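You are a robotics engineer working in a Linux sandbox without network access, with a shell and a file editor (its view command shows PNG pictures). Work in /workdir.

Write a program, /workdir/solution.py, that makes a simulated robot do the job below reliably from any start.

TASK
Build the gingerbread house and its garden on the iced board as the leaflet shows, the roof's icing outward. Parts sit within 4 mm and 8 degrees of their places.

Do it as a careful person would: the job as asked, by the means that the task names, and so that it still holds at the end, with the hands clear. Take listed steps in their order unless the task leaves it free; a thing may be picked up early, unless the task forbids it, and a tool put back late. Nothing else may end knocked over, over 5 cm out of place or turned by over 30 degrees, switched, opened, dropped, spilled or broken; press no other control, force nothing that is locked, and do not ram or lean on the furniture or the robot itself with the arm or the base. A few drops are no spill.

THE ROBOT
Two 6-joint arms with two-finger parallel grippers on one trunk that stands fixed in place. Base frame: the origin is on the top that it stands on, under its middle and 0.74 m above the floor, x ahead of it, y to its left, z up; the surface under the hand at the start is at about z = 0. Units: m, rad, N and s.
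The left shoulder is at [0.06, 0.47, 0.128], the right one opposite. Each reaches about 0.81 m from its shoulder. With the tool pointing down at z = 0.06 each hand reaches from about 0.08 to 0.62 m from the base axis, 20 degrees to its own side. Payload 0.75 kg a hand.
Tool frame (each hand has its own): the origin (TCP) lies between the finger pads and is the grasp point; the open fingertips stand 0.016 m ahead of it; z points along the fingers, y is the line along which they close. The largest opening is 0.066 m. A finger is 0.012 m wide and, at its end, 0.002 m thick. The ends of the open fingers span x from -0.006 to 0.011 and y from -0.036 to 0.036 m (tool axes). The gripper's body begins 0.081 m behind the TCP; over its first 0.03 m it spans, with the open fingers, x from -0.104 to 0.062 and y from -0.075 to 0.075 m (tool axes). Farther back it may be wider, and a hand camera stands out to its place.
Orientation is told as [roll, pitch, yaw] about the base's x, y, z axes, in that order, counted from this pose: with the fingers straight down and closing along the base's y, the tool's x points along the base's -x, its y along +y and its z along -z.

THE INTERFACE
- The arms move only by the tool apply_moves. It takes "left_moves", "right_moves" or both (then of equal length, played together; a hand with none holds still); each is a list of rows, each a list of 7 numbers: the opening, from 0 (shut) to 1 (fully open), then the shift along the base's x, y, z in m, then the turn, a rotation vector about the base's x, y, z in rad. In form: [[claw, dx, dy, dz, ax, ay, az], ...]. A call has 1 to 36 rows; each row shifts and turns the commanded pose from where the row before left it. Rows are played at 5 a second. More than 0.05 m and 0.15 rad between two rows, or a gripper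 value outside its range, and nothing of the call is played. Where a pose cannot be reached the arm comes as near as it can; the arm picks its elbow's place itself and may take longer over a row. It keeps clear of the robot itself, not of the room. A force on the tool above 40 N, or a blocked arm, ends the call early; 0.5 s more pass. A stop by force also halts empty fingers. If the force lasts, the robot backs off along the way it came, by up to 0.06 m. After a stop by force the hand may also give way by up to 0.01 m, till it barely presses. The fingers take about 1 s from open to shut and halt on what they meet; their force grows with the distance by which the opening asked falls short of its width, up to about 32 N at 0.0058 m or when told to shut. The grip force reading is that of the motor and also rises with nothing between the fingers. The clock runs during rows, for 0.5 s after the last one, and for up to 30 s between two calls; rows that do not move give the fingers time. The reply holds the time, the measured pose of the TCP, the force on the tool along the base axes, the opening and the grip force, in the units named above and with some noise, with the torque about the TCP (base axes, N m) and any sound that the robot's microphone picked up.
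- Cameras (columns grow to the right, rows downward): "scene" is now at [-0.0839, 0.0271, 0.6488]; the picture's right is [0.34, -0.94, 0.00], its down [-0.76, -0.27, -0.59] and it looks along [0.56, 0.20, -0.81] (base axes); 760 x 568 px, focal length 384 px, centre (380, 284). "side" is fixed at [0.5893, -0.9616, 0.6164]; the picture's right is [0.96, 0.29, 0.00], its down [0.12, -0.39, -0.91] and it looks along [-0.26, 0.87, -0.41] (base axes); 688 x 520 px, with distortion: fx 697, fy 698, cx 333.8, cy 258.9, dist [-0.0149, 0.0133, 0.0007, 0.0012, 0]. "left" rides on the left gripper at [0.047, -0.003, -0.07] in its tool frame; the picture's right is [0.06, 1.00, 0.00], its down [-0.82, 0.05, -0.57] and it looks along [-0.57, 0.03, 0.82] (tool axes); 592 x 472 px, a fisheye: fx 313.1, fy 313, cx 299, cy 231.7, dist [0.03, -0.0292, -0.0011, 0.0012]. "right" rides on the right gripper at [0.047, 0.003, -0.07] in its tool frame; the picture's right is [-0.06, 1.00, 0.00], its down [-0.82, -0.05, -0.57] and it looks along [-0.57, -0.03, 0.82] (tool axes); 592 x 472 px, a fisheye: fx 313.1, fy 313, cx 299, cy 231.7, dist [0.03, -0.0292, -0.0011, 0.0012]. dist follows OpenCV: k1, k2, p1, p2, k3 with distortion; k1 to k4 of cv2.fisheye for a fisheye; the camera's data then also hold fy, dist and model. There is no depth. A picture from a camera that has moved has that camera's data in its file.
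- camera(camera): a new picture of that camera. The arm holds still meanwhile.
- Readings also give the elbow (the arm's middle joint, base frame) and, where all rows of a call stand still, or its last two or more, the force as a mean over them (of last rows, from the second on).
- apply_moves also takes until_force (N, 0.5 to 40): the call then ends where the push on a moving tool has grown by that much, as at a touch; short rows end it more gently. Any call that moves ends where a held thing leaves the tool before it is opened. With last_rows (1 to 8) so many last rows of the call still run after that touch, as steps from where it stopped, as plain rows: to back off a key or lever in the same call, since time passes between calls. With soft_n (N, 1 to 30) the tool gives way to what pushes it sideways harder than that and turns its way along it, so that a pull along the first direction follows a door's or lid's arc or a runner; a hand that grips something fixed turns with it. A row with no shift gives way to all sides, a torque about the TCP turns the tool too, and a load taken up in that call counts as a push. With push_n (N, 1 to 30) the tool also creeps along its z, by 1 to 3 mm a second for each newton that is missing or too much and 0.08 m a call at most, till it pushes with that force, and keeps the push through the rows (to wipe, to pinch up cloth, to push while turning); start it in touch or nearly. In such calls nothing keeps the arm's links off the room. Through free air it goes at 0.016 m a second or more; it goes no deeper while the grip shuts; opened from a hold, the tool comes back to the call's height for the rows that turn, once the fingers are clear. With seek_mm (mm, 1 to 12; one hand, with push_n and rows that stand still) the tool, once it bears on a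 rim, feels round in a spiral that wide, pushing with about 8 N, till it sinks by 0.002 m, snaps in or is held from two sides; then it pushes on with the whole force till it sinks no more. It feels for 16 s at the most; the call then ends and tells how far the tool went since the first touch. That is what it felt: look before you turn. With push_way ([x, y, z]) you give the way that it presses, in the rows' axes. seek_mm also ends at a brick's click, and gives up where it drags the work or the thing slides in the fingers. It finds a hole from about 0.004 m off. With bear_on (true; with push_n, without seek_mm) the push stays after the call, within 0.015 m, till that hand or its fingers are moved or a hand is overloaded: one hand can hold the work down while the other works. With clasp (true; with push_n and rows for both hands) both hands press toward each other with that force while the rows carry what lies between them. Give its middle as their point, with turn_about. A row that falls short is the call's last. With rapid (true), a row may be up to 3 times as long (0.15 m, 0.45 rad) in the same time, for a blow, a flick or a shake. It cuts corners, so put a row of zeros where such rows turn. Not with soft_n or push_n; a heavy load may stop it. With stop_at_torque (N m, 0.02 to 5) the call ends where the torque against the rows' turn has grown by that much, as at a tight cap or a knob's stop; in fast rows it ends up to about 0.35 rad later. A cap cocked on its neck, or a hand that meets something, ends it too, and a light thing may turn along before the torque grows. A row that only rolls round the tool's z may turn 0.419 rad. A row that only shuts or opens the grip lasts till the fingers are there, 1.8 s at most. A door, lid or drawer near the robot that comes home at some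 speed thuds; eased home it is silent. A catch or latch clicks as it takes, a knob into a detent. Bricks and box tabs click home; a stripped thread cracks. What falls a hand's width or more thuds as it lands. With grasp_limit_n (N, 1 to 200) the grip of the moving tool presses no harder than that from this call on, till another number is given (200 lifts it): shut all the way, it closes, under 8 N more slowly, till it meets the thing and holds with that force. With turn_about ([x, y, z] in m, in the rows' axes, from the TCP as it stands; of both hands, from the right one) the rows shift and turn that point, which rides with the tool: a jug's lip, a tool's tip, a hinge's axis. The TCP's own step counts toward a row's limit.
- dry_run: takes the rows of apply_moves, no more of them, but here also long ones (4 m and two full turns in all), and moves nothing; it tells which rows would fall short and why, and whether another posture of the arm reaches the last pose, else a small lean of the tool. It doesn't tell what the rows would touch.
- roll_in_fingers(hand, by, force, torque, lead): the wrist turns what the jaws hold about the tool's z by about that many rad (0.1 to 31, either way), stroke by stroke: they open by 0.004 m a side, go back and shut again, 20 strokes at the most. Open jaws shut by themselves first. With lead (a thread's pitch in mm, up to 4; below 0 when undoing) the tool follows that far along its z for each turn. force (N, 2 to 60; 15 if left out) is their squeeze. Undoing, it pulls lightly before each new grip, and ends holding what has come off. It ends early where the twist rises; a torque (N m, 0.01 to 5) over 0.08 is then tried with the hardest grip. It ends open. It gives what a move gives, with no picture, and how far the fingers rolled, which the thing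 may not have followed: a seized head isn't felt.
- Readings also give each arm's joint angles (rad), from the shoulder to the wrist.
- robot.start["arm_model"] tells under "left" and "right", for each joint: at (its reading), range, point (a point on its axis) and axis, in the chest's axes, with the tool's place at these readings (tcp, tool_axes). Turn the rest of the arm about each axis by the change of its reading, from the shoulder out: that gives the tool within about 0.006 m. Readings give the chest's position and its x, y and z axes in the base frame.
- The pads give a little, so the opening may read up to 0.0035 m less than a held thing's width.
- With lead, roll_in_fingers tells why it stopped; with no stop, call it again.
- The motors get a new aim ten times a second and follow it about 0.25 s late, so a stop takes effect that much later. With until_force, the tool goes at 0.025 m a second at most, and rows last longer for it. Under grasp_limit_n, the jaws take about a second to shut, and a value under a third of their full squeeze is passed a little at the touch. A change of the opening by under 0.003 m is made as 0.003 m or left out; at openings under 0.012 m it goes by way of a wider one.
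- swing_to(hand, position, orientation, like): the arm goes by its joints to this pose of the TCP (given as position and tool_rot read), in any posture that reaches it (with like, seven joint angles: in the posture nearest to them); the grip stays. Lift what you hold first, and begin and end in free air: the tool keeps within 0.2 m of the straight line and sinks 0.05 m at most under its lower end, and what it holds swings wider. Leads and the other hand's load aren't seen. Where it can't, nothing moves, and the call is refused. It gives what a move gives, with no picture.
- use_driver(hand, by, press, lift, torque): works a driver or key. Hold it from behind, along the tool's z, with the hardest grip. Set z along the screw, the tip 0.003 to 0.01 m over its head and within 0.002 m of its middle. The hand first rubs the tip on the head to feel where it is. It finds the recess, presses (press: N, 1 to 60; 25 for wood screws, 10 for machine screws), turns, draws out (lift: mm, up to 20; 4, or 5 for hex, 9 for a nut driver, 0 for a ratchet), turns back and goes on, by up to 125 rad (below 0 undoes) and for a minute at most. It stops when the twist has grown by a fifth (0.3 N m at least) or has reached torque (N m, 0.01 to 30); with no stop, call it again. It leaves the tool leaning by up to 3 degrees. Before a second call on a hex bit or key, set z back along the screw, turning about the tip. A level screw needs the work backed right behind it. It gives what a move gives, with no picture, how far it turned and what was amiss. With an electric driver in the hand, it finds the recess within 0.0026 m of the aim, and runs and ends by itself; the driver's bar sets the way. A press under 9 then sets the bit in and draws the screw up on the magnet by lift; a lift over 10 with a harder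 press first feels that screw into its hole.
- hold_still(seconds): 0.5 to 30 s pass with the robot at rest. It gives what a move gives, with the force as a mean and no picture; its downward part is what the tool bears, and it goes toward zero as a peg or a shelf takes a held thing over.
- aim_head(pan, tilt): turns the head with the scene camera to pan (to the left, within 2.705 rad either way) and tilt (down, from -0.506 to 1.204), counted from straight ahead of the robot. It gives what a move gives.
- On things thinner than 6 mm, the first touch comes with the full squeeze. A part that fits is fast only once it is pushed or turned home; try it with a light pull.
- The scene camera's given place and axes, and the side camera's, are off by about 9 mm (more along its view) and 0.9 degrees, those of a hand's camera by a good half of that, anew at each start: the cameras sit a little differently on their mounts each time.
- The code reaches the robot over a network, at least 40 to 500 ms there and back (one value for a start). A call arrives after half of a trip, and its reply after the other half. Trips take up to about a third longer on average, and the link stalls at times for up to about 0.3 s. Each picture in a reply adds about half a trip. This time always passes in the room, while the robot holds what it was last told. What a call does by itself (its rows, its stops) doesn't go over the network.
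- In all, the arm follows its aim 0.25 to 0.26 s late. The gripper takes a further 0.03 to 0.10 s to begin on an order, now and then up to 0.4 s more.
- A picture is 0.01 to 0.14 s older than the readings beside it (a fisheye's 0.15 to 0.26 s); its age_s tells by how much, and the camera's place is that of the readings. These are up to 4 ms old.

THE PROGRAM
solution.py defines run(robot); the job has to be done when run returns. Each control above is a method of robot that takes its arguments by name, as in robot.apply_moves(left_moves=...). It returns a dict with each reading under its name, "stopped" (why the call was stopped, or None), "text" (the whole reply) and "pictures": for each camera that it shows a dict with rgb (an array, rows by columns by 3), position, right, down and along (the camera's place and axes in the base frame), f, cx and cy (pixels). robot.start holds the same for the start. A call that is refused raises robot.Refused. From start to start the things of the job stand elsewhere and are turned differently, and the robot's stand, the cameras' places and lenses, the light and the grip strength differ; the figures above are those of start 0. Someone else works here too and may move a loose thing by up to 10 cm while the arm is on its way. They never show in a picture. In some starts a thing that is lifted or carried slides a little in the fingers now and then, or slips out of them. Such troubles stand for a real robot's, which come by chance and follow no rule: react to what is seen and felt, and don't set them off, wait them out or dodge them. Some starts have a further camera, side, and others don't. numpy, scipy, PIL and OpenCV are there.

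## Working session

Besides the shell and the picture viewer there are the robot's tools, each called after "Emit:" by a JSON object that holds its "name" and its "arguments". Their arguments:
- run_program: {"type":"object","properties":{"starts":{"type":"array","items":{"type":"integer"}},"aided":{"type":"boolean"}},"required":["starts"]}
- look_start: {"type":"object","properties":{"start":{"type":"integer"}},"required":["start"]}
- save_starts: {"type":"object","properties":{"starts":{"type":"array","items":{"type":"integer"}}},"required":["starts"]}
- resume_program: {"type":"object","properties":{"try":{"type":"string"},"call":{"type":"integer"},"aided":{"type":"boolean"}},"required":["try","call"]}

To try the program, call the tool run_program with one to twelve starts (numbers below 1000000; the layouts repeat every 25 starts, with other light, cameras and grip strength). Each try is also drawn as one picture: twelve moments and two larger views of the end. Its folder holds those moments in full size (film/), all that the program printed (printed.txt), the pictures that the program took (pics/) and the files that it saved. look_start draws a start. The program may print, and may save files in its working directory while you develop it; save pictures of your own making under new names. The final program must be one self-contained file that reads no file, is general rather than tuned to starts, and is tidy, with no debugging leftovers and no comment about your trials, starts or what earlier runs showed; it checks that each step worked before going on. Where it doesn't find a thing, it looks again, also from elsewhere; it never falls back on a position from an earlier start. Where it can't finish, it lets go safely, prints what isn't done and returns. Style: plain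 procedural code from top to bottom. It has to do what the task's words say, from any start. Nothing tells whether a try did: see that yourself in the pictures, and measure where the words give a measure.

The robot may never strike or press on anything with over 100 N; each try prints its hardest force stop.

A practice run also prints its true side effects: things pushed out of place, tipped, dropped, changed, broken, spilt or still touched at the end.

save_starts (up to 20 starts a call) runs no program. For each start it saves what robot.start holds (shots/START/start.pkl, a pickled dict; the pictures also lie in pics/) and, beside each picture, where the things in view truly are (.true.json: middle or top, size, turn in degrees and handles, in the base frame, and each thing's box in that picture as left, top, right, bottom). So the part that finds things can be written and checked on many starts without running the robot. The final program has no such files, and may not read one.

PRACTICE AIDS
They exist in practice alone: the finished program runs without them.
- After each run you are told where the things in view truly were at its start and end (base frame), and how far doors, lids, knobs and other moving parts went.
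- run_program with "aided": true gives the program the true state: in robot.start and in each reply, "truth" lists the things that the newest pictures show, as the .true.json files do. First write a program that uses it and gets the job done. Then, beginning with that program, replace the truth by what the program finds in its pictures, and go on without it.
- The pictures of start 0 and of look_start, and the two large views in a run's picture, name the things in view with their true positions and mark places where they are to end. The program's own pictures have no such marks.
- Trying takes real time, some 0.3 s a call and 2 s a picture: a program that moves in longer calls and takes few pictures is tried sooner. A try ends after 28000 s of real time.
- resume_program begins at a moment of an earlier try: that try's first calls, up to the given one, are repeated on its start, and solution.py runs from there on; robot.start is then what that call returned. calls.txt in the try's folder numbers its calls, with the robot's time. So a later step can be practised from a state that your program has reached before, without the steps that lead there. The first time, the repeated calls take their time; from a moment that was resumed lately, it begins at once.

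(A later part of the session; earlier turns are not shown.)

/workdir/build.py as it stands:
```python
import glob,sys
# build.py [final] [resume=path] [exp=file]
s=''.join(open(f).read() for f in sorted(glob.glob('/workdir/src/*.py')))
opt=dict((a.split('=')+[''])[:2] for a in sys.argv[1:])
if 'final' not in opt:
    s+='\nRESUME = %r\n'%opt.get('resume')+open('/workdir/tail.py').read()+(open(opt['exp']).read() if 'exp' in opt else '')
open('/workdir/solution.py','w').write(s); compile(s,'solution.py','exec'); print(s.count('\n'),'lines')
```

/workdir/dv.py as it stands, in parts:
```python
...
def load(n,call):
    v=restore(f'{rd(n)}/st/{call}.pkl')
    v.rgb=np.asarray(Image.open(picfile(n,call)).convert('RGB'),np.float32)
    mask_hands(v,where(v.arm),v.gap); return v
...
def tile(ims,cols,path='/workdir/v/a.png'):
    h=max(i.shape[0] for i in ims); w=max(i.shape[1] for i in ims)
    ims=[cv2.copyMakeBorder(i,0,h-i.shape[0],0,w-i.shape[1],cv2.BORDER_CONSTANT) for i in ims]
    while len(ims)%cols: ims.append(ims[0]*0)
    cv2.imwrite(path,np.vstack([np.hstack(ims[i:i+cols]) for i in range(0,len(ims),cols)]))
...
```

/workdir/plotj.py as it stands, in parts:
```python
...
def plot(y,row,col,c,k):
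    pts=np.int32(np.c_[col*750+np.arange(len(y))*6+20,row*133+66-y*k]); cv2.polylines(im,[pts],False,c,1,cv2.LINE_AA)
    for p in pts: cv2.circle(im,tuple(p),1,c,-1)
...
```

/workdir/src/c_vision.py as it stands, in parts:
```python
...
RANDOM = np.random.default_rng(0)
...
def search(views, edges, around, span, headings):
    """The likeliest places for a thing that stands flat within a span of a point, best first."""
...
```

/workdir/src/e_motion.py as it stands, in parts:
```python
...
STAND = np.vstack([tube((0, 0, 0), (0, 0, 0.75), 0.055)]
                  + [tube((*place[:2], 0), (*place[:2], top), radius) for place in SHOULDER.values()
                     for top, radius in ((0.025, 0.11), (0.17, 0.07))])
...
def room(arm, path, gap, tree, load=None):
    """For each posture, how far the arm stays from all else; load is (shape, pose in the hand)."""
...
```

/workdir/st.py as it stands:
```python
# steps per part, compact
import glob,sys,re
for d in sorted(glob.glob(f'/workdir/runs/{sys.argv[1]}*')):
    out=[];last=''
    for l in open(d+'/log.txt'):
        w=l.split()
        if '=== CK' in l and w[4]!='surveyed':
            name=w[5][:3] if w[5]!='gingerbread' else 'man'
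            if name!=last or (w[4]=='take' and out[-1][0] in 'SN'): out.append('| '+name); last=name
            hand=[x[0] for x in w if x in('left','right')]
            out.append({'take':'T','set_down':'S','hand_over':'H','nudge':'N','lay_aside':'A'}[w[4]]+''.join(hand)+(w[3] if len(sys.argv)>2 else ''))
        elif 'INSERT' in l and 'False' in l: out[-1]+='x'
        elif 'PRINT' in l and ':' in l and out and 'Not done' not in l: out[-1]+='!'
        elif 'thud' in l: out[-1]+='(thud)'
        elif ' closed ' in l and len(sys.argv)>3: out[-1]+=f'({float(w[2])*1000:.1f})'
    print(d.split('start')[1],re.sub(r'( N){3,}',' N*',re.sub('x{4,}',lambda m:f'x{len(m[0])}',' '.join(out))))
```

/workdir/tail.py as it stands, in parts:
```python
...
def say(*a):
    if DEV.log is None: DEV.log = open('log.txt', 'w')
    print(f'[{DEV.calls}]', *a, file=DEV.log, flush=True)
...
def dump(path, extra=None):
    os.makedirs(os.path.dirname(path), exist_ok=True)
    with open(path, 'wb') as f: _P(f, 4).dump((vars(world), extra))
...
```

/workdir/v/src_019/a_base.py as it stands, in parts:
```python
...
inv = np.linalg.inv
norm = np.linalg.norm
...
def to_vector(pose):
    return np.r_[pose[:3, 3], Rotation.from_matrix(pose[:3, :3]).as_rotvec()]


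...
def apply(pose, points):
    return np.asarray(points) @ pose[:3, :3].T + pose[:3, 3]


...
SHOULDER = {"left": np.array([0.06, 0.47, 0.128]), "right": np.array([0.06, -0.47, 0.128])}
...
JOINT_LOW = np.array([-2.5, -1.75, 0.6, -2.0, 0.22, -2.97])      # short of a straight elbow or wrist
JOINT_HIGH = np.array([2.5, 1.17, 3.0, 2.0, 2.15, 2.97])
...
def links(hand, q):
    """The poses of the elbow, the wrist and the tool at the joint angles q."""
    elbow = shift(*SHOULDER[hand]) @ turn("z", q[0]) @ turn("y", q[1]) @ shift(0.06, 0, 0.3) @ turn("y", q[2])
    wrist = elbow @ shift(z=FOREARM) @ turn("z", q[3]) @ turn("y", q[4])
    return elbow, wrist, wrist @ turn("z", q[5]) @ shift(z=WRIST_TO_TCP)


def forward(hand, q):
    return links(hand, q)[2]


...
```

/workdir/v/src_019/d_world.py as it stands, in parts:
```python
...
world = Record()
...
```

```bash
cd /workdir && python3 st.py 023 && cat lg && grep -n "=== CK\|PRINT" runs/023_start346/log.txt | tail -60 | cut -c1-170 | head -24
```

```text
1205 | sid Tl Sl | sid Tl Sl | doo Tl Sl | win Tl Sl | roo Tl Sl | roo Tl Sl | can Tl! Sl!!!!!!!!! | low Tl Sl | low Tr Sr | poi Tl Sl | poi Tr Sr | man Tl Sl | fen Tr Sr | yel Tr Sr | red Tr H! H! H Sl!!!!!!!!!!
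1306 | sid Tl Sl | sid Tl Sl | doo Tl Sl | win Tl Sl | roo Tl Sl | roo Tl Sl | can Tl Sl | low Tl Sl | low Tr H H H Sl | poi Tl Sl | poi Tl Sl | man Tl Sl | fen Tl Sl | fen Tl Sl | yel Tr H Sl | red Tl H H Slx
138 | sid Tl Sl | sid Tl Sl | doo Tl Sl | win Tl Sl | roo Tl Sl | roo Tl Sl | can Tl! Tl Sl | low Tr Sr | low Tr H H H Sl | poi Tr Sr | poi Tl Sl! Sl | man Tr Sr | fen Tl Sl | yel Tl Sl | red Tr H Sl
1407 | sid Tl Sl | sid Tl Sl | doo Tl Sl | win Tl Sl | roo Tl Sl | roo Tl Sl | can Tl Sl | low Tl Sl | low Tr H H H Sl | poi Tl Sl | poi Tl Sl | man Tl! Tl Sl | fen Tl Sl | yel Tl Sl | red Tl Sl
1510 | sid Tl Sl | sid Tl Sl | doo Tl Sl | win Tl Sl | roo Tl Sl | roo Tl Sl | can Tl Sl | low Tl Sl | low Tr H! H H H Sl | poi Tl Sl | poi Tr H Sl | man Tl Sl | fen Tl Sl | yel Tr H Sl | red Tl Sl
1614 | sid Tl Sl | sid Tl Slx | doo Tl Sl | win Tl Sl | roo Tl Sl | roo Tl Sl | can Tl Sl | low Tl Sl | low Tr Sr | poi Tl Sl | poi Tr Sr | man Tl Sl | fen Tr Sr | yel Tr Srx | red Tl H H Sl | red Tl H H Sl
1718 | red Tl A | sid Tl Sl | sid Tl Sl | doo Tl Sl | win Tl Sl | roo Tl Sl | roo Tl Sl | can Tl Sl | low Tl Sl | low Tl Sl | poi Tl Sl | poi Tr Sr | man Tl Sl | fen Tl Sl | yel Tr Sr | red Tr H Sl
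244 | sid Tl Sl | sid Tl Sl | doo Tl Sl | win Tl Sl | roo Tl Sl | roo Tl Sl | can Tl Sl | low Tl Sl | low Tr Sr | poi Tl Sl | poi Tr Sr | man Tl Sl | fen Tr Srxx | yel Tr H Sl | red Tr H Sl
346 | sid Tl Sl | sid Tl Slx | doo Tl Sl | win Tl Sl | roo Tl Sl | roo Tl Sl | can Tl Sl | low Tl Sl | low Tr Sr | poi Tl Sl | poi Tl Sl | man Tl Slxxx | fen Tl Slxx | yel Tl H Srx | red Tl Sl! Sl! Sl! A! Sl! Sl! Sl! A! Sl! Sl! Sl! A! Sl! A!!!!!!!!!!! Sl! Sl! Sl! A! Sl! Sl! Sl! A! Sl! Sl! Sl! A! Sl! A! A
447 | sid Tl Sl | sid Tl Sl | doo Tl Sl | win Tl Sl | roo Tl Sl | roo Tl Sl | can Tl! Tl Sl | low Tl Sl | low Tl Sl | poi Tl Sl | poi Tl Sl | man Tl Sl | fen Tl Sl | yel Tr H Sl | red Tr H Sl
548 | sid Tl Sl | sid Tl Sl | doo Tl Sl | win Tl Sl | roo Tl Sl | roo Tl Sl | can Tl Sl | low Tr Sr | low Tl Sl | poi Tl Sl | poi Tl! Tl Sl | man Tl Sl | fen Tl Sl | yel Tl Sl | red Tr Sr
649 | sid Tl Sl | sid Tl Sl | doo Tl Sl | win Tl Sl | roo Tl! Tl Sl | roo Tl Sl | can Tl Sl | low Tl Slx | low Tr Sr | poi Tl Sl | poi Tl Slx | man Tl Slx | fen Tl! Tl Sl | yel Tr Sr | red Tl Sl! Sl! Sl! A Tl Sl! Sl! Sl! A Tl Sl! Sl! Sl! A Tl Sl
#!/bin/bash
# lg run from to
d=$(ls -d /workdir/runs/$1* | head -1)
awk -v a=$2 -v b=$3 '{n=substr($1,2,length($1)-2)+0} n>=a && n<=b' $d/log.txt | sed -E 's/ +/ /g; s/\[ /[/g; s/\. / /g; s/\.\]/]/g; s/-0 /0 /g' | cut -c1-${4:-150}
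1038:[727] PRINT red lollipop: the left arm was stopped: out of reach
1040:[728] === CK 728 set_down red lollipop left q [-1.7  0.   2.7  1.   1.2 -2.8] t 2310
1042:[729] PRINT red lollipop: the left arm was stopped: out of reach
1044:[730] === CK 730 set_down red lollipop left q [-1.7  0.   2.7  1.   1.2 -2.8] t 2312
1046:[731] PRINT red lollipop: the left arm was stopped: out of reach
1048:[732] === CK 732 lay_aside red lollipop t 2314
1050:[733] PRINT red lollipop: the left arm was stopped: out of reach
1052:[734] === CK 734 set_down red lollipop left q [-1.7  0.   2.7  1.   1.2 -2.8] t 2319
1054:[735] PRINT red lollipop: the left arm was stopped: out of reach
1056:[736] === CK 736 set_down red lollipop left q [-1.7  0.   2.7  1.   1.2 -2.8] t 2321
1058:[737] PRINT red lollipop: the left arm was stopped: out of reach
1060:[738] === CK 738 set_down red lollipop left q [-1.7  0.   2.7  1.   1.2 -2.8] t 2324
1062:[739] PRINT red lollipop: the left arm was stopped: out of reach
1064:[740] === CK 740 lay_aside red lollipop t 2326
1067:[742] PRINT red lollipop: the left arm was stopped: out of reach
1069:[743] === CK 743 set_down red lollipop left q [-1.7  0.   2.7  1.   1.2 -2.8] t 2336
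1071:[744] PRINT red lollipop: the left arm was stopped: out of reach
1073:[745] === CK 745 lay_aside red lollipop t 2338
1075:[746] PRINT red lollipop: the left arm was stopped: out of reach
1151:[770] PRINT lower tree half: it can't be found
1164:[778] PRINT lower tree half: it can't be found
1177:[786] PRINT lower tree half: it can't be found
1190:[794] PRINT lower tree half: it can't be found
1203:[802] PRINT lower tree half: it can't be found
```

```bash
cd /workdir && grep -n "=== CK\|PRINT\|REPLY" runs/023_start1205/log.txt | cut -c1-220 | sed -n 14,40p
```

```text
429:[255] === CK 255 take candy stick left grip [-3.   0.  33.2  0.  60.   0. ] cost 2.3 t 898
444:[269] REPLY stopped in row 11 (left hand): the held thing left the tool; the commanded pose is now the measured one []
445:[269] PRINT candy stick: the left arm was stopped: stopped in row 11 (left hand): the held thing left the tool; the commanded pose is now the measured one
446:[269] === CK 269 set_down candy stick left q [-1.1  0.   1.9  0.5  1.2 -1.4] t 930
448:[270] PRINT candy stick: it slipped out of the fingers
450:[271] PRINT candy stick: it can't be found
451:[271] PRINT candy stick: it can't be found
452:[271] PRINT candy stick: it can't be found
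453:[271] PRINT candy stick: it can't be found
454:[271] PRINT candy stick: it can't be found
455:[271] PRINT candy stick: it can't be found
456:[271] PRINT candy stick: it can't be found
457:[271] PRINT candy stick: it can't be found
458:[271] === CK 271 take lower tree half left grip [  4.    0.   32.5   0.  150.    0. ] cost 0.9 t 938
471:[282] === CK 282 set_down lower tree half left q [-0.4 -0.   2.4 -0.8  0.7  1.7] t 968
513:[314] === CK 314 take lower tree half right grip [   1.     0.    31.8   -0.  -165.    -0. ] cost 0.8 t 1069
527:[325] === CK 325 set_down lower tree half right q [1.  0.8 1.  0.2 1.1 2.5] t 1091
559:[350] === CK 350 take pointed tree half left grip [  0.   0.  64.   0. 150.   0.] cost 0.5 t 1173
575:[364] === CK 364 set_down pointed tree half left q [-0.5  0.3  1.8 -0.3  1.5  2.6] t 1204
612:[394] === CK 394 take pointed tree half right grip [  0.   0.  64.   0. 150.   0.] cost 0.6 t 1289
626:[405] === CK 405 set_down pointed tree half right q [ 1.3  0.7  1.  -0.5  1.2  1.3] t 1314
660:[430] === CK 430 take gingerbread man left grip [  2.    0.   45.4   0.  150.    0. ] cost 0.5 t 1389
675:[444] === CK 444 set_down gingerbread man left q [-0.8 -0.2  2.5 -0.7  0.5  1.2] t 1422
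708:[470] === CK 470 take fence right grip [ -5.6   0.   31.7 173.9   0.   46.6] cost 0.9 t 1512
722:[482] === CK 482 set_down fence right q [1.2 0.6 1.4 0.4 0.7 2.4] t 1536
754:[507] === CK 507 take yellow lollipop right grip [ -3.    0.   32.8   0.  120.    0. ] cost 2.9 t 1615
767:[522] === CK 522 set_down yellow lollipop right q [ 0.9  0.7  1.4  1.1  1.3 -2.1] t 1654
```

```bash
cd /workdir && ./lg 023_start1205 250 271 190; echo; ./lg 023_start346 700 731 190; cat sv.py; cat tm.py
```

```text
[250] glide l* err [2.5 -0.8 0.7 -0.2 -0.2 -0.3] F [0.5, -1.4, -5.8]
[251] glide l err [0.2 -0.1 -1.6 0.2 -0.2 0.2] F [0.3, -0.5, -6.4]
[252] sight 252l board ok 122/0.92s0 [0.2 -0.1 0.2 0 0 0 ] 
[252] sight 252l roof panel ok 99/0.91s1 [1.2 -0.1 0.3 0.2 -0.1 0.2] eye-4,-6,19
[253] sight 253r board ok 240/1.00s0 [0 0 0 0 0 -0] 
[253] sight 253r roof panel ok 35/0.80s1 35/0.80s1 35/0.80s1 36/0.68s2 [0 -0.1 0.2 -0.1 -0.1 0 ] eye-12,-18,8
[254] travel left [326.8 194.9 210.1] err [-1.6 -0.8 -0.4 -0.1 0 0.1] cpu 0.0
[255] sight 255l board ok 148/0.99s1 [-0.5 0.5 0 0.1 0.1 0 ] 
[255] sight 255l roof panel ok 100/0.82s1 100/0.82s1 100/0.82s1 100/0.82s1 [0.2 0.1 0.1 0 0 0 ] eye-5,-4,22
[255] RESULT roof panel [-0.2 1 0.4] 0.4 true 
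[255] === CK 255 take candy stick left grip [-3 0 33.2 0 60 0 ] cost 2.3 t 898
[257] travel right [298.7 -298 269.8] err [1.3 2 0.2 -1 0.5 -0.9] cpu 0.1
[258] travel left [173.1 53.4 181.3] err [1.6 0.9 -1.6 0.4 0.2 -0.2] cpu 0.1
[259] sight 259l tray ok 542/0.83s8 [-2.9 3.4 -3.1 0.2 0.5 0.3] 
[259] sight 259l candy stick ok 68/0.57s2 68/0.57s2 68/0.57s2 68/0.57s2 [-0.1 -0.2 0 0.3 0 0 ] eye-17,4,-27
[261] travel left [203.2 -152.6 72.4] err [0 0.8 -1.5 -0.3 0 0 ] cpu 0.0
[262] sight 262l tray ok 271/0.73s4 [-2.1 0.4 -1.2 0 0.3 0.2] 
[262] sight 262l candy stick ok 91/0.76s2 [0.5 0 -0.1 -0.1 0.1 0.1] eye-8,0,-6
[263] glide l err [0.2 -1.1 0.9 -0.1 0 0.2] F [-3.6, 16.7, 0.7]
[264] glide l err [2 -0.2 0.4 0 0.1 0.2] F [-3.6, 17.3, 0.9]
[265] glide l err [-1.6 0.7 -0.3 0.1 -0.1 -0.2] F [-2.6, 19.7, -1.1]
[266] glide l err [-1 -0.5 -1.1 0 0.1 -0.2] F [2.6, -13.4, -3.1]
[267] sight 267l tray ok 143/0.68s2 143/0.68s3 144/0.69s2 143/0.68s2 [-0.6 0.4 0.1 0.1 0.1 0.1] 
[267] sight 267l candy stick ok 84/0.70s0 84/0.70s0 85/0.71s0 85/0.71s0 [0.1 -0.1 0 -0.1 0 0 ] eye-5,0,-4
[268] closed 0.0106 26.4
[269] REPLY stopped in row 11 (left hand): the held thing left the tool; the commanded pose is now the measured one []
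[269] PRINT candy stick: the left arm was stopped: stopped in row 11 (left hand): the held thing left the tool; the commanded pose is now the measured one
[269] === CK 269 set_down candy stick left q [-1.1 0 1.9 0.5 1.2 -1.4] t 930
[270] travel left [303.3 161.1 208.5] err [-6.2 -0.7 -11.1 0.1 -1.7 0.1] cpu 0.1
[270] PRINT candy stick: it slipped out of the fingers
[271] glide l err [-1.3 -2.3 -1.3 -0.1 -0.1 0.1] F [0.6, -0.3, -4.9]
[271] PRINT candy stick: it can't be found
[271] PRINT candy stick: it can't be found
[271] PRINT candy stick: it can't be found
[271] PRINT candy stick: it can't be found
[271] PRINT candy stick: it can't be found
[271] PRINT candy stick: it can't be found
[271] PRINT candy stick: it can't be found
[271] PRINT candy stick: it can't be found
[271] === CK 271 take lower tree half left grip [4 0 32.5 0 150 0 ] cost 0.9 t 938

[700] travel left [167.5 -46.7 55.3] err [-0.9 -1.5 -1.3 0.2 0 0.1] cpu 0.2
[701] sight 701l red lollipop ok 43/0.84s5 [-0.6 2.3 -1.2 0.1 0.1 0.2] eye-12,0,5
[702] glide l err [-0.4 -0.3 -0.2 0.1 -0.1 0 ] F [-2.8, 10.8, 1.3]
[703] glide l err [0.2 -0.8 1 0 -0.1 -0.1] F [-3.2, 10.6, 1.7]
[704] sight 704l red lollipop ok 46/0.78s4 42/0.70s5 41/0.68s5 45/0.75s5 [-0.1 0.5 -0.6 -0.1 0.1 0 ] eye-8,0,3
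[705] closed 0.0029 33.0
[706] === CK 706 set_down red lollipop left q [-1.7 0 2.7 1.1 1.2 -2.8] t 2262
[709] travel left [208.1 333.5 73.6] err [-0.4 0.1 -0.3 0 0.1 0.1] cpu 0.4
[710] travel right [206.9 160.3 192.7] err [0.5 -1.5 -3.4 0.2 0.1 -0.2] cpu 0.1
[711] sight 711r board ok 143/0.70s1 143/0.70s1 143/0.70s1 143/0.70s1 [0.8 -0.3 -0.8 0 -0.2 0.1] 
[711] sight 711r red lollipop ok 42/0.74s10 42/0.74s10 42/0.74s10 42/0.74s11 [2.8 -1.2 -0.1 -0.6 -0.1 -0.1] eye-10,-22,19
[712] travel right [158.1 160.9 178.7] err [-1.6 0.5 1.9 0.4 0.1 0.3] cpu 0.0
[713] sight 713r board ok 183/0.97s1 [0.8 0.2 -0.2 0.1 -0.1 -0.1] 
[713] sight 713r red lollipop ok 36/0.78s1 36/0.80s2 36/0.78s2 38/0.79s2 [-0.3 0.2 -0.1 -0.1 0.2 0.1] eye-16,-20,17
[714] glide l err [0 -0.2 -0.8 0 -0.1 0.1] F [0.8, 6.6, 2.7]
[715] sight 715l board ok 56/0.79s4 56/0.79s4 56/0.79s4 56/0.79s4 [0.7 -0.6 1.3 0 -0.3 0.1] 
[715] sight 715l red lollipop ok 31/0.78s4 [-0.2 0.2 0.1 0.3 -0.3 0 ] eye-8,0,3
[716] glide l err [0.3 -0.6 2.9 0.1 -0.5 0.3] F [-1.2, -2.2, 4.2]
[717] sight 717r board ok 164/0.97s0 [0.1 0 0 0 0 0 ] 
[717] sight 717r red lollipop ok 40/0.91s7 [0.5 -0.3 -0.2 -0.2 -0.1 0 ] eye-16,-19,19
[718] glide l err [0.7 -0.5 2.7 -0.1 -0.6 0.2] F [-0.5, -2.8, 4.4]
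[719] REPLY None ["left hand out of reach, approached as far as the arm can: row 2 (row 2: the arm would meet the robot's body; short by 0.003 m and 0.017 rad)"]
[719] PRINT red lollipop: the left arm was stopped: out of reach
[720] REPLY None ["left hand out of reach, approached as far as the arm can: row 1 (row 1: the arm would meet the robot's body; short by 0.007 m and 0.035 rad)"]
[720] === CK 720 set_down red lollipop left q [-1.7 0 2.7 1 1.2 -2.8] t 2298
[721] REPLY None ["left hand out of reach, approached as far as the arm can: row 1 (row 1: the arm would meet the robot's body; short by 0.006 m and 0.035 rad)"]
[721] PRINT red lollipop: the left arm was stopped: out of reach
[722] REPLY None ["left hand out of reach, approached as far as the arm can: row 1 (row 1: the arm would meet the robot's body; short by 0.007 m and 0.035 rad)"]
[722] === CK 722 set_down red lollipop left q [-1.7 0 2.7 1 1.2 -2.8] t 2301
[723] REPLY None ["left hand out of reach, approached as far as the arm can: row 1 (row 1: the arm would meet the robot's body; short by 0.007 m and 0.035 rad)"]
[723] PRINT red lollipop: the left arm was stopped: out of reach
[724] REPLY None ["left hand out of reach, approached as far as the arm can: row 1 (row 1: the arm would meet the robot's body; short by 0.007 m and 0.035 rad)"]
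[724] === CK 724 lay_aside red lollipop t 2302
[725] REPLY None ["left hand out of reach, approached as far as the arm can: row 1 (row 1: the arm would meet the robot's body; short by 0.007 m and 0.035 rad)"]
[725] PRINT red lollipop: the left arm was stopped: out of reach
[726] REPLY None ["left hand out of reach, approached as far as the arm can: row 1 (row 1: the arm would meet the robot's body; short by 0.007 m and 0.035 rad)"]
[726] === CK 726 set_down red lollipop left q [-1.7 0 2.7 1 1.2 -2.8] t 2308
[727] REPLY None ["left hand out of reach, approached as far as the arm can: row 1 (row 1: the arm would meet the robot's body; short by 0.007 m and 0.035 rad)"]
[727] PRINT red lollipop: the left arm was stopped: out of reach
[728] REPLY None ["left hand out of reach, approached as far as the arm can: row 1 (row 1: the arm would meet the robot's body; short by 0.007 m and 0.035 rad)"]
[728] === CK 728 set_down red lollipop left q [-1.7 0 2.7 1 1.2 -2.8] t 2310
[729] REPLY None ["left hand out of reach, approached as far as the arm can: row 1 (row 1: the arm would meet the robot's body; short by 0.007 m and 0.035 rad)"]
[729] PRINT red lollipop: the left arm was stopped: out of reach
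[730] REPLY None ["left hand out of reach, approached as far as the arm can: row 1 (row 1: the arm would meet the robot's body; short by 0.007 m and 0.035 rad)"]
[730] === CK 730 set_down red lollipop left q [-1.7 0 2.7 1 1.2 -2.8] t 2312
[731] REPLY None ["left hand out of reach, approached as far as the arm can: row 1 (row 1: the arm would meet the robot's body; short by 0.007 m and 0.035 rad)"]
[731] PRINT red lollipop: the left arm was stopped: out of reach
# sv.py run k cols call[:thing[,thing]][@size] ...   overlays of fits, cropped around the first thing
from dv import *
n=sys.argv[1]; cols=int(sys.argv[2]); ims=[]
for a in sys.argv[3:]:
    a,_,size=a.partition('@'); c,_,names=a.partition(':'); v=load(n,int(c)); fs=[]
    things=[(load_of(world.arms[0]) or load_of(world.arms[1])) if x=='h' else world.board if x=='b' else world.tray if x=='t' else world.rack if x=='r' else world.parts[int(x)] for x in names.split(',') if x]
    for t in things:
        DEV.fits=[]; sight(v,t); fs.append(max(DEV.fits,key=lambda e:e.count*e.share))
    if size:
        m=pixels(v,apply(where(things[0]),things[0].shape.surface)); m=(m.min(0)+m.max(0))/2; r=int(size)/2; m=np.clip(m,r,(592-r,472-r))
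        crop=(m[0]-r,m[1]-r,m[0]+r,m[1]+r); ims.append(draw(v,fs,400/int(size),crop))
    else: ims.append(draw(v,fs,1))
tile(ims,cols)
# tm.py run from to : joint-level commands and responses (mrad)
from dv import *
np.set_printoptions(precision=1)
M=pickle.load(open(rd(sys.argv[1])+'/moves.pkl','rb')); last={}
for m in M:
    l=last.get(m[1]); last[m[1]]=m
    if l and int(sys.argv[2])<=m[0]<=int(sys.argv[3]):
        say(m[0],m[1][0],m[2],'daim',(m[4]-l[4])*1000,'dread',(m[5]-l[5])*1000,'lead',(m[4]-m[5])*1000)
        q=m[5]
say(np.round(q,2).tolist())
```

```bash
cd /workdir && grep -h "out of reach, app" runs/*/log.txt | sed -E 's/^\[[0-9]+\] //; s/[0-9.]+/N/g' | sort | uniq -c | sort -rn | cut -c1-250 | head; grep -c "out of reach, app" runs/*/log.txt | grep -v ":0"; cat dv.py; cat exp2.py | head -50
```

```text
     77 REPLY None ["left hand out of reach, approached as far as the arm can: row N (row N: the arm would meet the robot's body; short by N m and N rad)"]
     36 REPLY None ["right hand out of reach, approached as far as the arm can: row N (row N: the arm would meet the robot's body; short by N m and N rad)"]
      3 REPLY None ["right hand out of reach, approached as far as the arm can: row N (row N: the arm can't take that pose from this posture; short by N m and N rad)"]
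      1 REPLY None ['left hand out of reach, approached as far as the arm can: row N (row N: joint N at its end (N is at the shoulder); short by N m and N rad)']
runs/009_start0/log.txt:3
runs/010_start15/log.txt:1
runs/019_start31/log.txt:26
runs/019_start43/log.txt:4
runs/019_start45/log.txt:6
runs/023_start346/log.txt:68
runs/023_start649/log.txt:9
# load src + dev tail offline
import glob,pickle,json,sys,os
import numpy as np
RESUME=None
for _f in sorted(glob.glob('/workdir/src/*.py'))+['/workdir/tail.py']: exec(compile(open(_f).read(),_f,'exec'))
DEV.log=sys.stdout
from PIL import Image
def rd(n): return glob.glob(f'/workdir/runs/{n}' if '_' in str(n) else f'/workdir/runs/{int(n):03d}_*')[0]
def calls(n): return sorted(int(os.path.basename(f)[:-4]) for f in glob.glob(rd(n)+'/st/*.pkl'))
def picfile(n,call):
    f=f'{rd(n)}/st/{call}.png'
    return f if os.path.exists(f) else [f for f in sorted(glob.glob(rd(n)+'/pics/*t.png')) if '/000_' not in f][calls(n).index(call)]
def load(n,call):
    v=restore(f'{rd(n)}/st/{call}.pkl')
    v.rgb=np.asarray(Image.open(picfile(n,call)).convert('RGB'),np.float32)
    mask_hands(v,where(v.arm),v.gap); return v
def bgr(v,g=0.8): return (255*(np.clip(v.rgb[:,:,::-1],0,255)/255.)**g).astype(np.uint8)
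def tile(ims,cols,path='/workdir/v/a.png'):
    h=max(i.shape[0] for i in ims); w=max(i.shape[1] for i in ims)
    ims=[cv2.copyMakeBorder(i,0,h-i.shape[0],0,w-i.shape[1],cv2.BORDER_CONSTANT) for i in ims]
    while len(ims)%cols: ims.append(ims[0]*0)
    cv2.imwrite(path,np.vstack([np.hstack(ims[i:i+cols]) for i in range(0,len(ims),cols)]))
def draw(v,fits,k=2,crop=None):
    im=bgr(v); im[v.hidden>0]=im[v.hidden>0]//4*3+np.uint8([30,0,0]); im=cv2.resize(im,None,fx=k,fy=k,interpolation=cv2.INTER_CUBIC)
    for f in fits:
        if not hasattr(f,'outline'): continue
        for s,ok in zip(f.outline.spots,f.found): cv2.circle(im,tuple(np.int32((s+.5)*k*4-2)),4,(255,255,0) if ok else (255,0,255),-1,cv2.LINE_AA,2)
    if crop: im=im[int(crop[1]*k):int(crop[3]*k),int(crop[0]*k):int(crop[2]*k)]
    cv2.putText(im,str(v.call),(5,22),0,0.7,(0,255,255),2)
    return im
class Fake:
    def __init__(s,n): s.start=pickle.load(open(f'/workdir/shots/{n}/start.pkl','rb'))
    def swing_to(s,**k): pass

def survey_views(n,last):
    vs=[load(n,c) for c in calls(n) if c<=last]
    restore(f'{rd(n)}/st/{vs[-1].call}.pkl')
    for v in vs: v.arm=world.arms[v.arm.name=='right']; recall(v)
    return vs
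def survey(): pass
def experiment():
    arm=world.arms[0]; world.floor=0
    T=shift(.3,.15,.2)@turn('z',-1.)@turn('y',.2)@DOWN
    travel(world.arms[1],world.arms[1].home); travel(arm,reach(arm,T))
    out=[]; z=T[:3,2]; P=forward('left',arm.aim)
    W=lambda a:[1,0,0,0,*map(float,z*a)]
    for name,st,n in (('roll',np.r_[0,0,0,z*.001],14),('side',np.r_[.0002*.8,.0002*.6,0,0,0,0],24),('down',np.r_[0,0,-.0005,0,0,0],20),('hold',np.zeros(6),6)):
        for d in [1]*n+[-1]*(n if name!='down' else 0):
            r=world.robot.apply_moves(left_moves=[[1,*map(float,d*st)],W(.006),W(-.012),W(.006),W(0)])
            R=from_vector(np.r_[0,0,0,d*st[3:]]); P[:3,:3]=R[:3,:3]@P[:3,:3]; P[:3,3]+=d*st[:3]
            out.append((name,P.copy(),tool_reading(r,'left'),joint_reading(r,'left'),r['left_joint angles'],r['left_ft_force'],r['left_wrist_torque'],r['text']))
    pickle.dump(out,open('out.pkl','wb'))
```

```bash
cd /workdir && grep -n "719\|720\|721" runs/023_start346/calls.txt | cut -c1-300 | head; python3 tm.py 023_start346 714 724; ./lg 023_start649 640 700 200 | grep -v sight
```

```text
719:719 1541.2 s apply_moves
720:720 1542.1 s apply_moves
721:721 1543.0 s apply_moves
[0] 714 l 4 daim [-16.2  63.4 -15.6   4.5 -22.2 -51.6] dread [-11.9  69.5  -0.8   5.1 -23.3 -56. ] lead [  0.2   0.1 -14.5   3.8   0.   -2.7]
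[0] 716 l 3 daim [  6.5  14.8  22.    9.  -21.7 -26.8] dread [  0.7  12.7  -0.3   4.7  -6.6 -20.6] lead [  6.    2.3   7.8   8.1 -15.2  -9. ]
[0] 718 l 3 daim [  1.    0.9   6.    1.2 -14.5  -1.7] dread [-0.5 -0.5  1.5  0.6 -0.6 -0.3] lead [  7.5   3.7  12.3   8.8 -29.  -10.4]
[0] 719 l 3 daim [  1.5   1.4   4.5   0.7 -13.8  -1.4] dread [ 0.6  0.5  0.1  0.6 -0.5 -0.4] lead [  8.5   4.7  16.7   8.9 -42.3 -11.5]
[0] 720 l 12 daim [  -8.5 -400.6 -161.7  -75.4  318.1  446.8] dread [-0.4 -0.5  0.8  0.5 -0.3  0.4] lead [   0.4 -395.4 -145.8  -67.   276.1  434.9]
[0] 721 l 4 daim [   8.4  306.3  130.6   49.  -261.8 -359. ] dread [ 0.8  1.4 -1.1 -1.   0.4 -0. ] lead [  8.  -90.6 -14.1 -17.   13.9  75.9]
[0] 722 l 12 daim [  -8.  -305.5 -130.7  -49.4  262.   359.2] dread [ 0.2 -0.3  0.5  0.9 -0.4  0.6] lead [  -0.2 -395.8 -145.2  -67.4  276.4  434.4]
[0] 723 l 4 daim [   0.2  305.5  130.7   49.4 -262.1 -359.2] dread [ 0.3  0.8 -0.2 -0.5  0.  -0.1] lead [ -0.3 -91.  -14.3 -17.4  14.3  75.4]
[0] 724 l 12 daim [   0.3 -305.4 -130.2  -49.2  261.7  360. ] dread [-0.8 -1.   1.4  1.1 -0.6 -0.1] lead [   0.8 -395.4 -146.   -67.7  276.6  435.4]
[0] [-1.67, -0.03, 2.73, 0.99, 1.27, -2.65]
[640] travel right [171.1 214.9 139.9] err [6.5 -5.4 4.2 1.1 0.4 0.1] cpu 0.2
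[642] travel right [183 110.2 205.8] err [-4.3 4 -0.8 -0.4 -0.5 -0.2] cpu 0.0
[644] glide l err [-0.3 -3.1 -0.8 -0.3 0 0 ] F [-0.1, 5.6, 2.4]
[645] glide l err [0.6 0.1 0.2 0.3 0.3 -0.1] F [-1.1, -6.4, -5.6]
[647] REPLY None ["left hand out of reach, approached as far as the arm can: row 2 (row 2: the arm would meet the robot's body; short by 0.004 m and 0.017 rad)"]
[647] PRINT red lollipop: the left arm was stopped: out of reach
[648] === CK 648 set_down red lollipop left q [-1.9 0 2.8 1.1 1.2 -2.8] t 2131
[650] travel left [180 310.8 75 ] err [0.5 -0.5 -1.3 0 -0.2 0.1] cpu 0.2
[651] travel right [181.1 176.3 156.5] err [0.7 -0.4 -0.4 -0.2 0 0.1] cpu 0.0
[653] travel right [183.6 109.7 208 ] err [-0.6 0.8 0.1 -0.1 0.2 -0.1] cpu 0.0
[655] glide l err [-0.6 -2 -0.6 -0.1 0 -0.8] F [-1.3, -2.2, 3.6]
[656] glide l err [-0.7 0 -0.3 -0.2 0.3 0 ] F [0.4, 0.6, -7.8]
[658] REPLY None ["left hand out of reach, approached as far as the arm can: row 2 (row 2: the arm would meet the robot's body; short by 0.004 m and 0.0 rad)"]
[658] PRINT red lollipop: the left arm was stopped: out of reach
[659] === CK 659 set_down red lollipop left q [-1.9 0 2.8 1.1 1.2 -2.7] t 2160
[661] travel left [181.7 310.6 75 ] err [-0.3 -0.8 0.1 0 -0.1 -0.1] cpu 0.1
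[662] travel right [169 195.9 144.1] err [2.4 -0.2 -1.9 0.3 0.3 0.1] cpu 0.0
[664] travel right [186.3 109.3 210.4] err [-3.2 1.6 0.1 -0.4 -0.5 0 ] cpu 0.0
[666] glide l err [-0.6 -1.5 -0.5 0 0.3 -0.2] F [-1.3, -1.3, 4.6]
[667] glide l err [0.2 0.2 -0.7 0.2 -0.2 0 ] F [0.1, -2.4, 0.3]
[669] REPLY None ["left hand out of reach, approached as far as the arm can: row 2 (row 2: the arm would meet the robot's body; short by 0.004 m and 0.017 rad)"]
[669] PRINT red lollipop: the left arm was stopped: out of reach
[670] === CK 670 lay_aside red lollipop t 2189
[672] travel left [432.9 364.6 77.4] err [1.1 -1.2 2 0.4 -0.5 -0.5] cpu 0.6
[673] glide l* err [-0.7 -0.9 -0.5 -0.3 -0.1 -0.1] F [-0.7, -0.3, 3.7]
[675] glide l err [1 -0.3 -2 0 0 0 ] F [-11.2, -1.7, 2.2]
[677] travel left [420.7 391.6 262.7] err [-1.5 -0.3 4.6 0.5 -1.3 -0.1] cpu 0.1
[678] spot 678 red lollipop True 58/1.00 [473.4 422.8 12.7]
[678] === CK 678 take red lollipop left grip [-3 0 32.8 0 120 0 ] cost 1.0 t 2223
[679] travel left [503.1 481.5 77 ] err [-4.9 -1 -7.4 -1.4 -0.1 1.1] cpu 0.1
[682] travel left [465.3 445.9 50.9] err [-0.5 0.9 1.1 0.4 -0.4 0.2] cpu 0.1
[684] glide l err [2.2 0.7 -3.7 0.4 0 -0.2] F [-2.7, -0.2, 3.5]
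[685] glide l err [-0.8 -3.3 -0.4 0.3 0.3 0.3] F [-8.6, -1.8, 1.1]
[686] glide l err [-0.8 -0.4 -0.5 0.1 0 -0.2] F [9.9, 2.2, -4.0]
[687] glide l err [1.4 0.8 -0.8 0.3 0 0 ] F [2.2, 0.9, 4.3]
[688] glide l err [0.6 1.6 0.7 -0.5 0.1 0.1] F [-7.7, -2.0, 1.3]
[689] glide l err [0.1 -0.3 -0.3 -0.2 0 0.2] F [-1.0, -0.4, -3.9]
[691] closed 0.003 24.0
[692] === CK 692 set_down red lollipop left q [-1.9 0 2.8 1.1 1.2 -2.8] t 2255
[696] travel left [183.3 311.8 75 ] err [-0.5 0 -0.2 0.3 -0.1 0 ] cpu 0.7
[697] travel right [164.9 180.9 142.8] err [2.3 0.8 1 0.1 0.1 0.3] cpu 0.0
[699] travel right [272.7 58.5 194.6] err [-3.9 2.1 -3.5 -0.2 -0.7 -0.7] cpu 0.1
```

```bash
cd /workdir && cat > exp3.py <<'EOF'
def survey(): pass
def build(): pass
def rows_to(arm, path):
    rows=[]; sent=arm.sent.copy()
    for q in path:
        tool=forward(arm.name,q)
        rows.append([1.0,*map(float,np.r_[tool[:3,3]-sent[:3,3],to_vector(tool@inv(sent))[3:]])]); sent=tool
    return rows
def experiment():
    world.floor=0; out=[]; tree=cKDTree(STAND); world.side_wall=2
    t0=time.time()
    for k in range(2400):
        arm=world.arms[k%3==2]; s=np.sign(SHOULDER[arm.name][1])
        while True:
            q=RANDOM.uniform(JOINT_LOW,JOINT_HIGH); q[0]=s*RANDOM.uniform(-2.5,0.8)
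            e,w,t=links(arm.name,q)
            near=norm(w[:2,3]-SHOULDER[arm.name][:2])<0.26 or w[0,3]<0.1
            if near and t[2,2]<0.2 and 0.01<t[2,3]<0.3 and t[0,3]>0.03 and room(arm,[q],0.03,tree)[0]>-0.01: break
        path=[arm.aim+(q-arm.aim)*x for x in np.r_[np.linspace(0,.6,13)[1:],np.linspace(.6,1,25)[1:]]]
        try: r=world.robot.dry_run(**{arm.name+'_moves':rows_to(arm,path)})['text']
        except Exception as e: r='EXC '+str(e)
        out.append((arm.name,np.array(path),r))
        if time.time()-t0>900: break
    pickle.dump(out,open('out.pkl','wb'))
EOF
python3 build.py exp=exp3.py
```

```text
2189 lines
```

Emit:
{"name": "run_program", "arguments": {"starts": [0], "aided": true}}

```text
start 0: the program ran to its end; ended at 705 s after 2404 calls; force stops 0; side effects: none; picture: runs/024_start0/film.png
truly, at the start (base frame, m): iced house board middle [0.227, 0.148, 0.008], turned 93.0 degrees; gingerbread side wall middle [0.245, 0.432, 0.048], turned -83.0 degrees; gingerbread roof panel middle [0.325, 0.442, 0.05], turned -83.0 degrees; gingerbread door gable middle [0.404, 0.452, 0.07], turned -83.0 degrees; lower tree half middle [0.341, -0.083, 0.042], turned -91.0 degrees; pointed tree half middle [0.386, -0.083, 0.051], turned -91.0 degrees; gingerbread side wall middle [0.285, 0.437, 0.048], turned -83.0 degrees; gingerbread roof panel middle [0.364, 0.447, 0.05], turned -83.0 degrees; gingerbread window gable middle [0.444, 0.458, 0.07], turned -83.0 degrees; lower tree half middle [0.34, -0.167, 0.042], turned -91.0 degrees; pointed tree half middle [0.385, -0.167, 0.051], turned -91.0 degrees; gingerbread man middle [0.296, -0.08, 0.047], turned -91.0 degrees; gingerbread fence middle [0.295,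 -0.16, 0.034], turned -91.0 degrees; lollipop middle [0.382, 0.071, 0.009], turned 118.0 degrees; lollipop middle [0.494, -0.142, 0.009], turned 35.0 degrees; striped candy stick middle [0.246, -0.124, 0.03], turned -91.0 degrees
truly, at the end (base frame, m): iced house board middle [0.227, 0.148, 0.008], turned 93.0 degrees; gingerbread side wall middle [0.245, 0.432, 0.048], turned -83.0 degrees; gingerbread roof panel middle [0.325, 0.442, 0.05], turned -83.0 degrees; gingerbread door gable middle [0.404, 0.452, 0.07], turned -83.0 degrees; lower tree half middle [0.341, -0.083, 0.042], turned -91.0 degrees; pointed tree half middle [0.386, -0.083, 0.051], turned -91.0 degrees; gingerbread side wall middle [0.285, 0.437, 0.048], turned -83.0 degrees; gingerbread roof panel middle [0.364, 0.447, 0.05], turned -83.0 degrees; gingerbread window gable middle [0.444, 0.458, 0.07], turned -83.0 degrees; lower tree half middle [0.34, -0.167, 0.042], turned -91.0 degrees; pointed tree half middle [0.385, -0.167, 0.051], turned -91.0 degrees; gingerbread man middle [0.296, -0.08, 0.047], turned -91.0 degrees; gingerbread fence middle [0.295, -0.16, 0.034], turned -91.0 degrees; lollipop middle [0.382, 0.071, 0.009], turned 118.0 degrees; lollipop middle [0.494, -0.142, 0.009], turned 35.0 degrees; striped candy stick middle [0.246, -0.124, 0.03], turned -91.0 degrees
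Not done: side wall, side wall, door gable, window gable, roof panel, roof panel, candy stick, lower tree half, lower tree half, pointed tree half, pointed tree half, gingerbread man, fence, yellow lollipop, red lollipop
calls 2404 real 709 cpu 16 sim 8.5
```

```bash
cd /workdir && cat > tbody.py <<'EOF'
from dv import *
import re, collections
np.set_printoptions(precision=3)
D=pickle.load(open('runs/024_start0/out.pkl','rb'))
c=collections.Counter(re.sub(r'-?[0-9.]+','N',re.sub(r'(\d+, )+','',r))[:260] for _,_,r in D)
for k,v in c.most_common(8): say(v,k)
say([r for _,_,r in D if 'body' in r][:2])
EOF
python3 tbody.py
```

```text
[0] 2171 every row is in reach
[0] 57 left hand would fall short: row N (row N: the arm would meet the robot's body; short by N m and N rad; no clear posture reaches the last pose from here; it does with the tool turned by [NN] rad about the base axes)
[0] 50 left hand would fall short: row N (row N: the arm would meet the robot's body; short by N m and N rad; no clear posture reaches the last pose from here)
[0] 31 left hand would fall short: row N (row N: the arm would meet the robot's body; short by N m and N rad; no clear posture reaches the last pose from here; it does with the tool turned by [N] rad about the base axes)
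[0] 26 right hand would fall short: row N (row N: the arm would meet the robot's body; short by N m and N rad; no clear posture reaches the last pose from here)
[0] 26 right hand would fall short: row N (row N: the arm would meet the robot's body; short by N m and N rad; no clear posture reaches the last pose from here; it does with the tool turned by [NN] rad about the base axes)
[0] 12 right hand would fall short: row N (row N: the arm would meet the robot's body; short by N m and N rad; no clear posture reaches the last pose from here; it does with the tool turned by [N] rad about the base axes)
[0] 12 right hand would fall short: row N (row N: the arm would meet the robot's body; short by N m and N rad; no clear posture reaches the last pose from here; it does with the tool turned by [NNN] rad about the base axes)
[0] ["right hand would fall short: row 31, 32, 33, 34, 35, 36 (row 31: the arm would meet the robot's body; short by 0.005 m and 0.017 rad; no clear posture reaches the last pose from here; it does with the tool turned by [-0.419, 0.297, 0.087] rad about the base axes)", "left hand would fall short: row 24, 25, 26, 27, 28, 29, 30, 31, 32, 33, 34, 35, 36 (row 24: the arm would meet the robot's body; short by 0.005 m and 0.122 rad; another posture of the arm reaches the last pose)"]
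```

```bash
cd /workdir && cat > tbody.py <<'EOF'
from dv import *
import re, collections
np.set_printoptions(precision=3)
import matplotlib; matplotlib.use('Agg'); import matplotlib.pyplot as plt
D=pickle.load(open('runs/024_start0/out.pkl','rb'))
bad=[];good=[]
for h,p,r in D:
    m=re.search(r'\(row (\d+): the arm would meet',r)
    if m: k=int(m[1])-1; bad.append((h,p[k])); good.append((h,p[k-1]))
    elif 'every' in r: good.append((h,p[-1]))
def pts(L):
    o=[]
    for h,q in L:
        e,w,t=links(h,q); s=np.array([1,np.sign(SHOULDER[h][1]),1]); o.append([e[:3,3]*s,w[:3,3]*s,t[:3,3]*s,apply(t,(-.09,0,-.115))*s,apply(t,(.05,0,-.08))*s])
    return np.array(o)
B,G=pts(bad),pts(good)
fig,ax=plt.subplots(2,3,figsize=(15,10))
for j,k in enumerate((1,2,3)):
    ax[0,j].plot(G[:,k,1],G[:,k,0],'.',c='0.7',ms=3); ax[0,j].plot(B[:,k,1],B[:,k,0],'r.'); ax[0,j].set_title(['','wrist','tcp','housing'][k]+' y,x'); ax[0,j].axis('equal')
    ax[1,j].plot(G[:,k,1],G[:,k,2],'.',c='0.7',ms=3); ax[1,j].plot(B[:,k,1],B[:,k,2],'r.'); ax[1,j].axis('equal')
plt.tight_layout(); plt.savefig('v/a.png',dpi=75)
pickle.dump((bad,good),open('body.pkl','wb'))
EOF
python3 tbody.py
```

```text
Traceback (most recent call last):
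  File "/workdir/tbody.py", line 4, in <module>
    import matplotlib; matplotlib.use('Agg'); import matplotlib.pyplot as plt
    ^^^^^^^^^^^^^^^^^
ModuleNotFoundError: No module named 'matplotlib'
```

View /workdir/v/a.png

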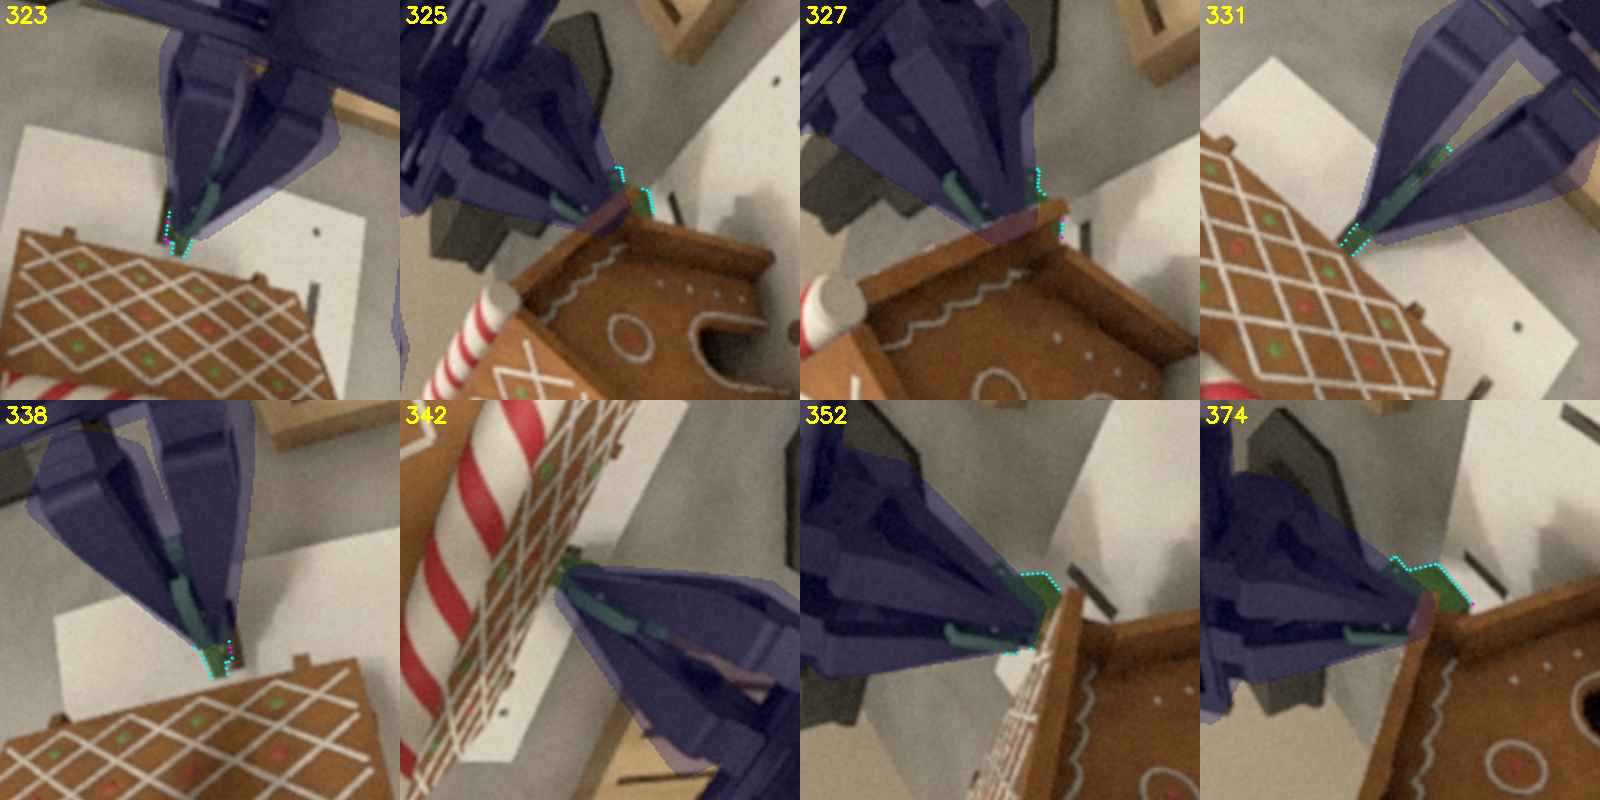

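```bash
cd /workdir && python3 - <<'EOF'
s=open('tbody.py').read()
s=s.replace("import matplotlib; matplotlib.use('Agg'); import matplotlib.pyplot as plt\n","")
a=s.index("fig,ax="); b=s.index("pickle.dump")
s=s[:a]+'''ims=[]
for ax in (0,2):
  for k in (1,2,3):
    im=np.full((400,520,3),255,np.uint8); P=lambda p:(int((p[1]+.05)*650),int(400-(p[ax]+.15)*650))
    for g in np.arange(-.1,.8,.1):
        cv2.line(im,P((-1,g,-1)),P((1,g,1)),(230,230,230)); cv2.line(im,P((g,-1,g)),P((g,1,g)),(230,230,230) if abs(g)>.01 else (0,0,0))
    for p in G[:,k]: cv2.circle(im,P(p),1,(150,150,150),-1)
    for p in B[:,k]: cv2.circle(im,P(p),2,(0,0,255),-1)
    cv2.circle(im,P(SHOULDER['left']),5,(255,0,0),-1); cv2.putText(im,['','wrist','tcp','housing'][k]+' y,'+'xyz'[ax],(5,20),0,.6,(0,0,0)); ims.append(im)
tile(ims,3)
'''+s[b:]
open('tbody.py','w').write(s)
EOF
python3 tbody.py
```

```text
(no output)
```

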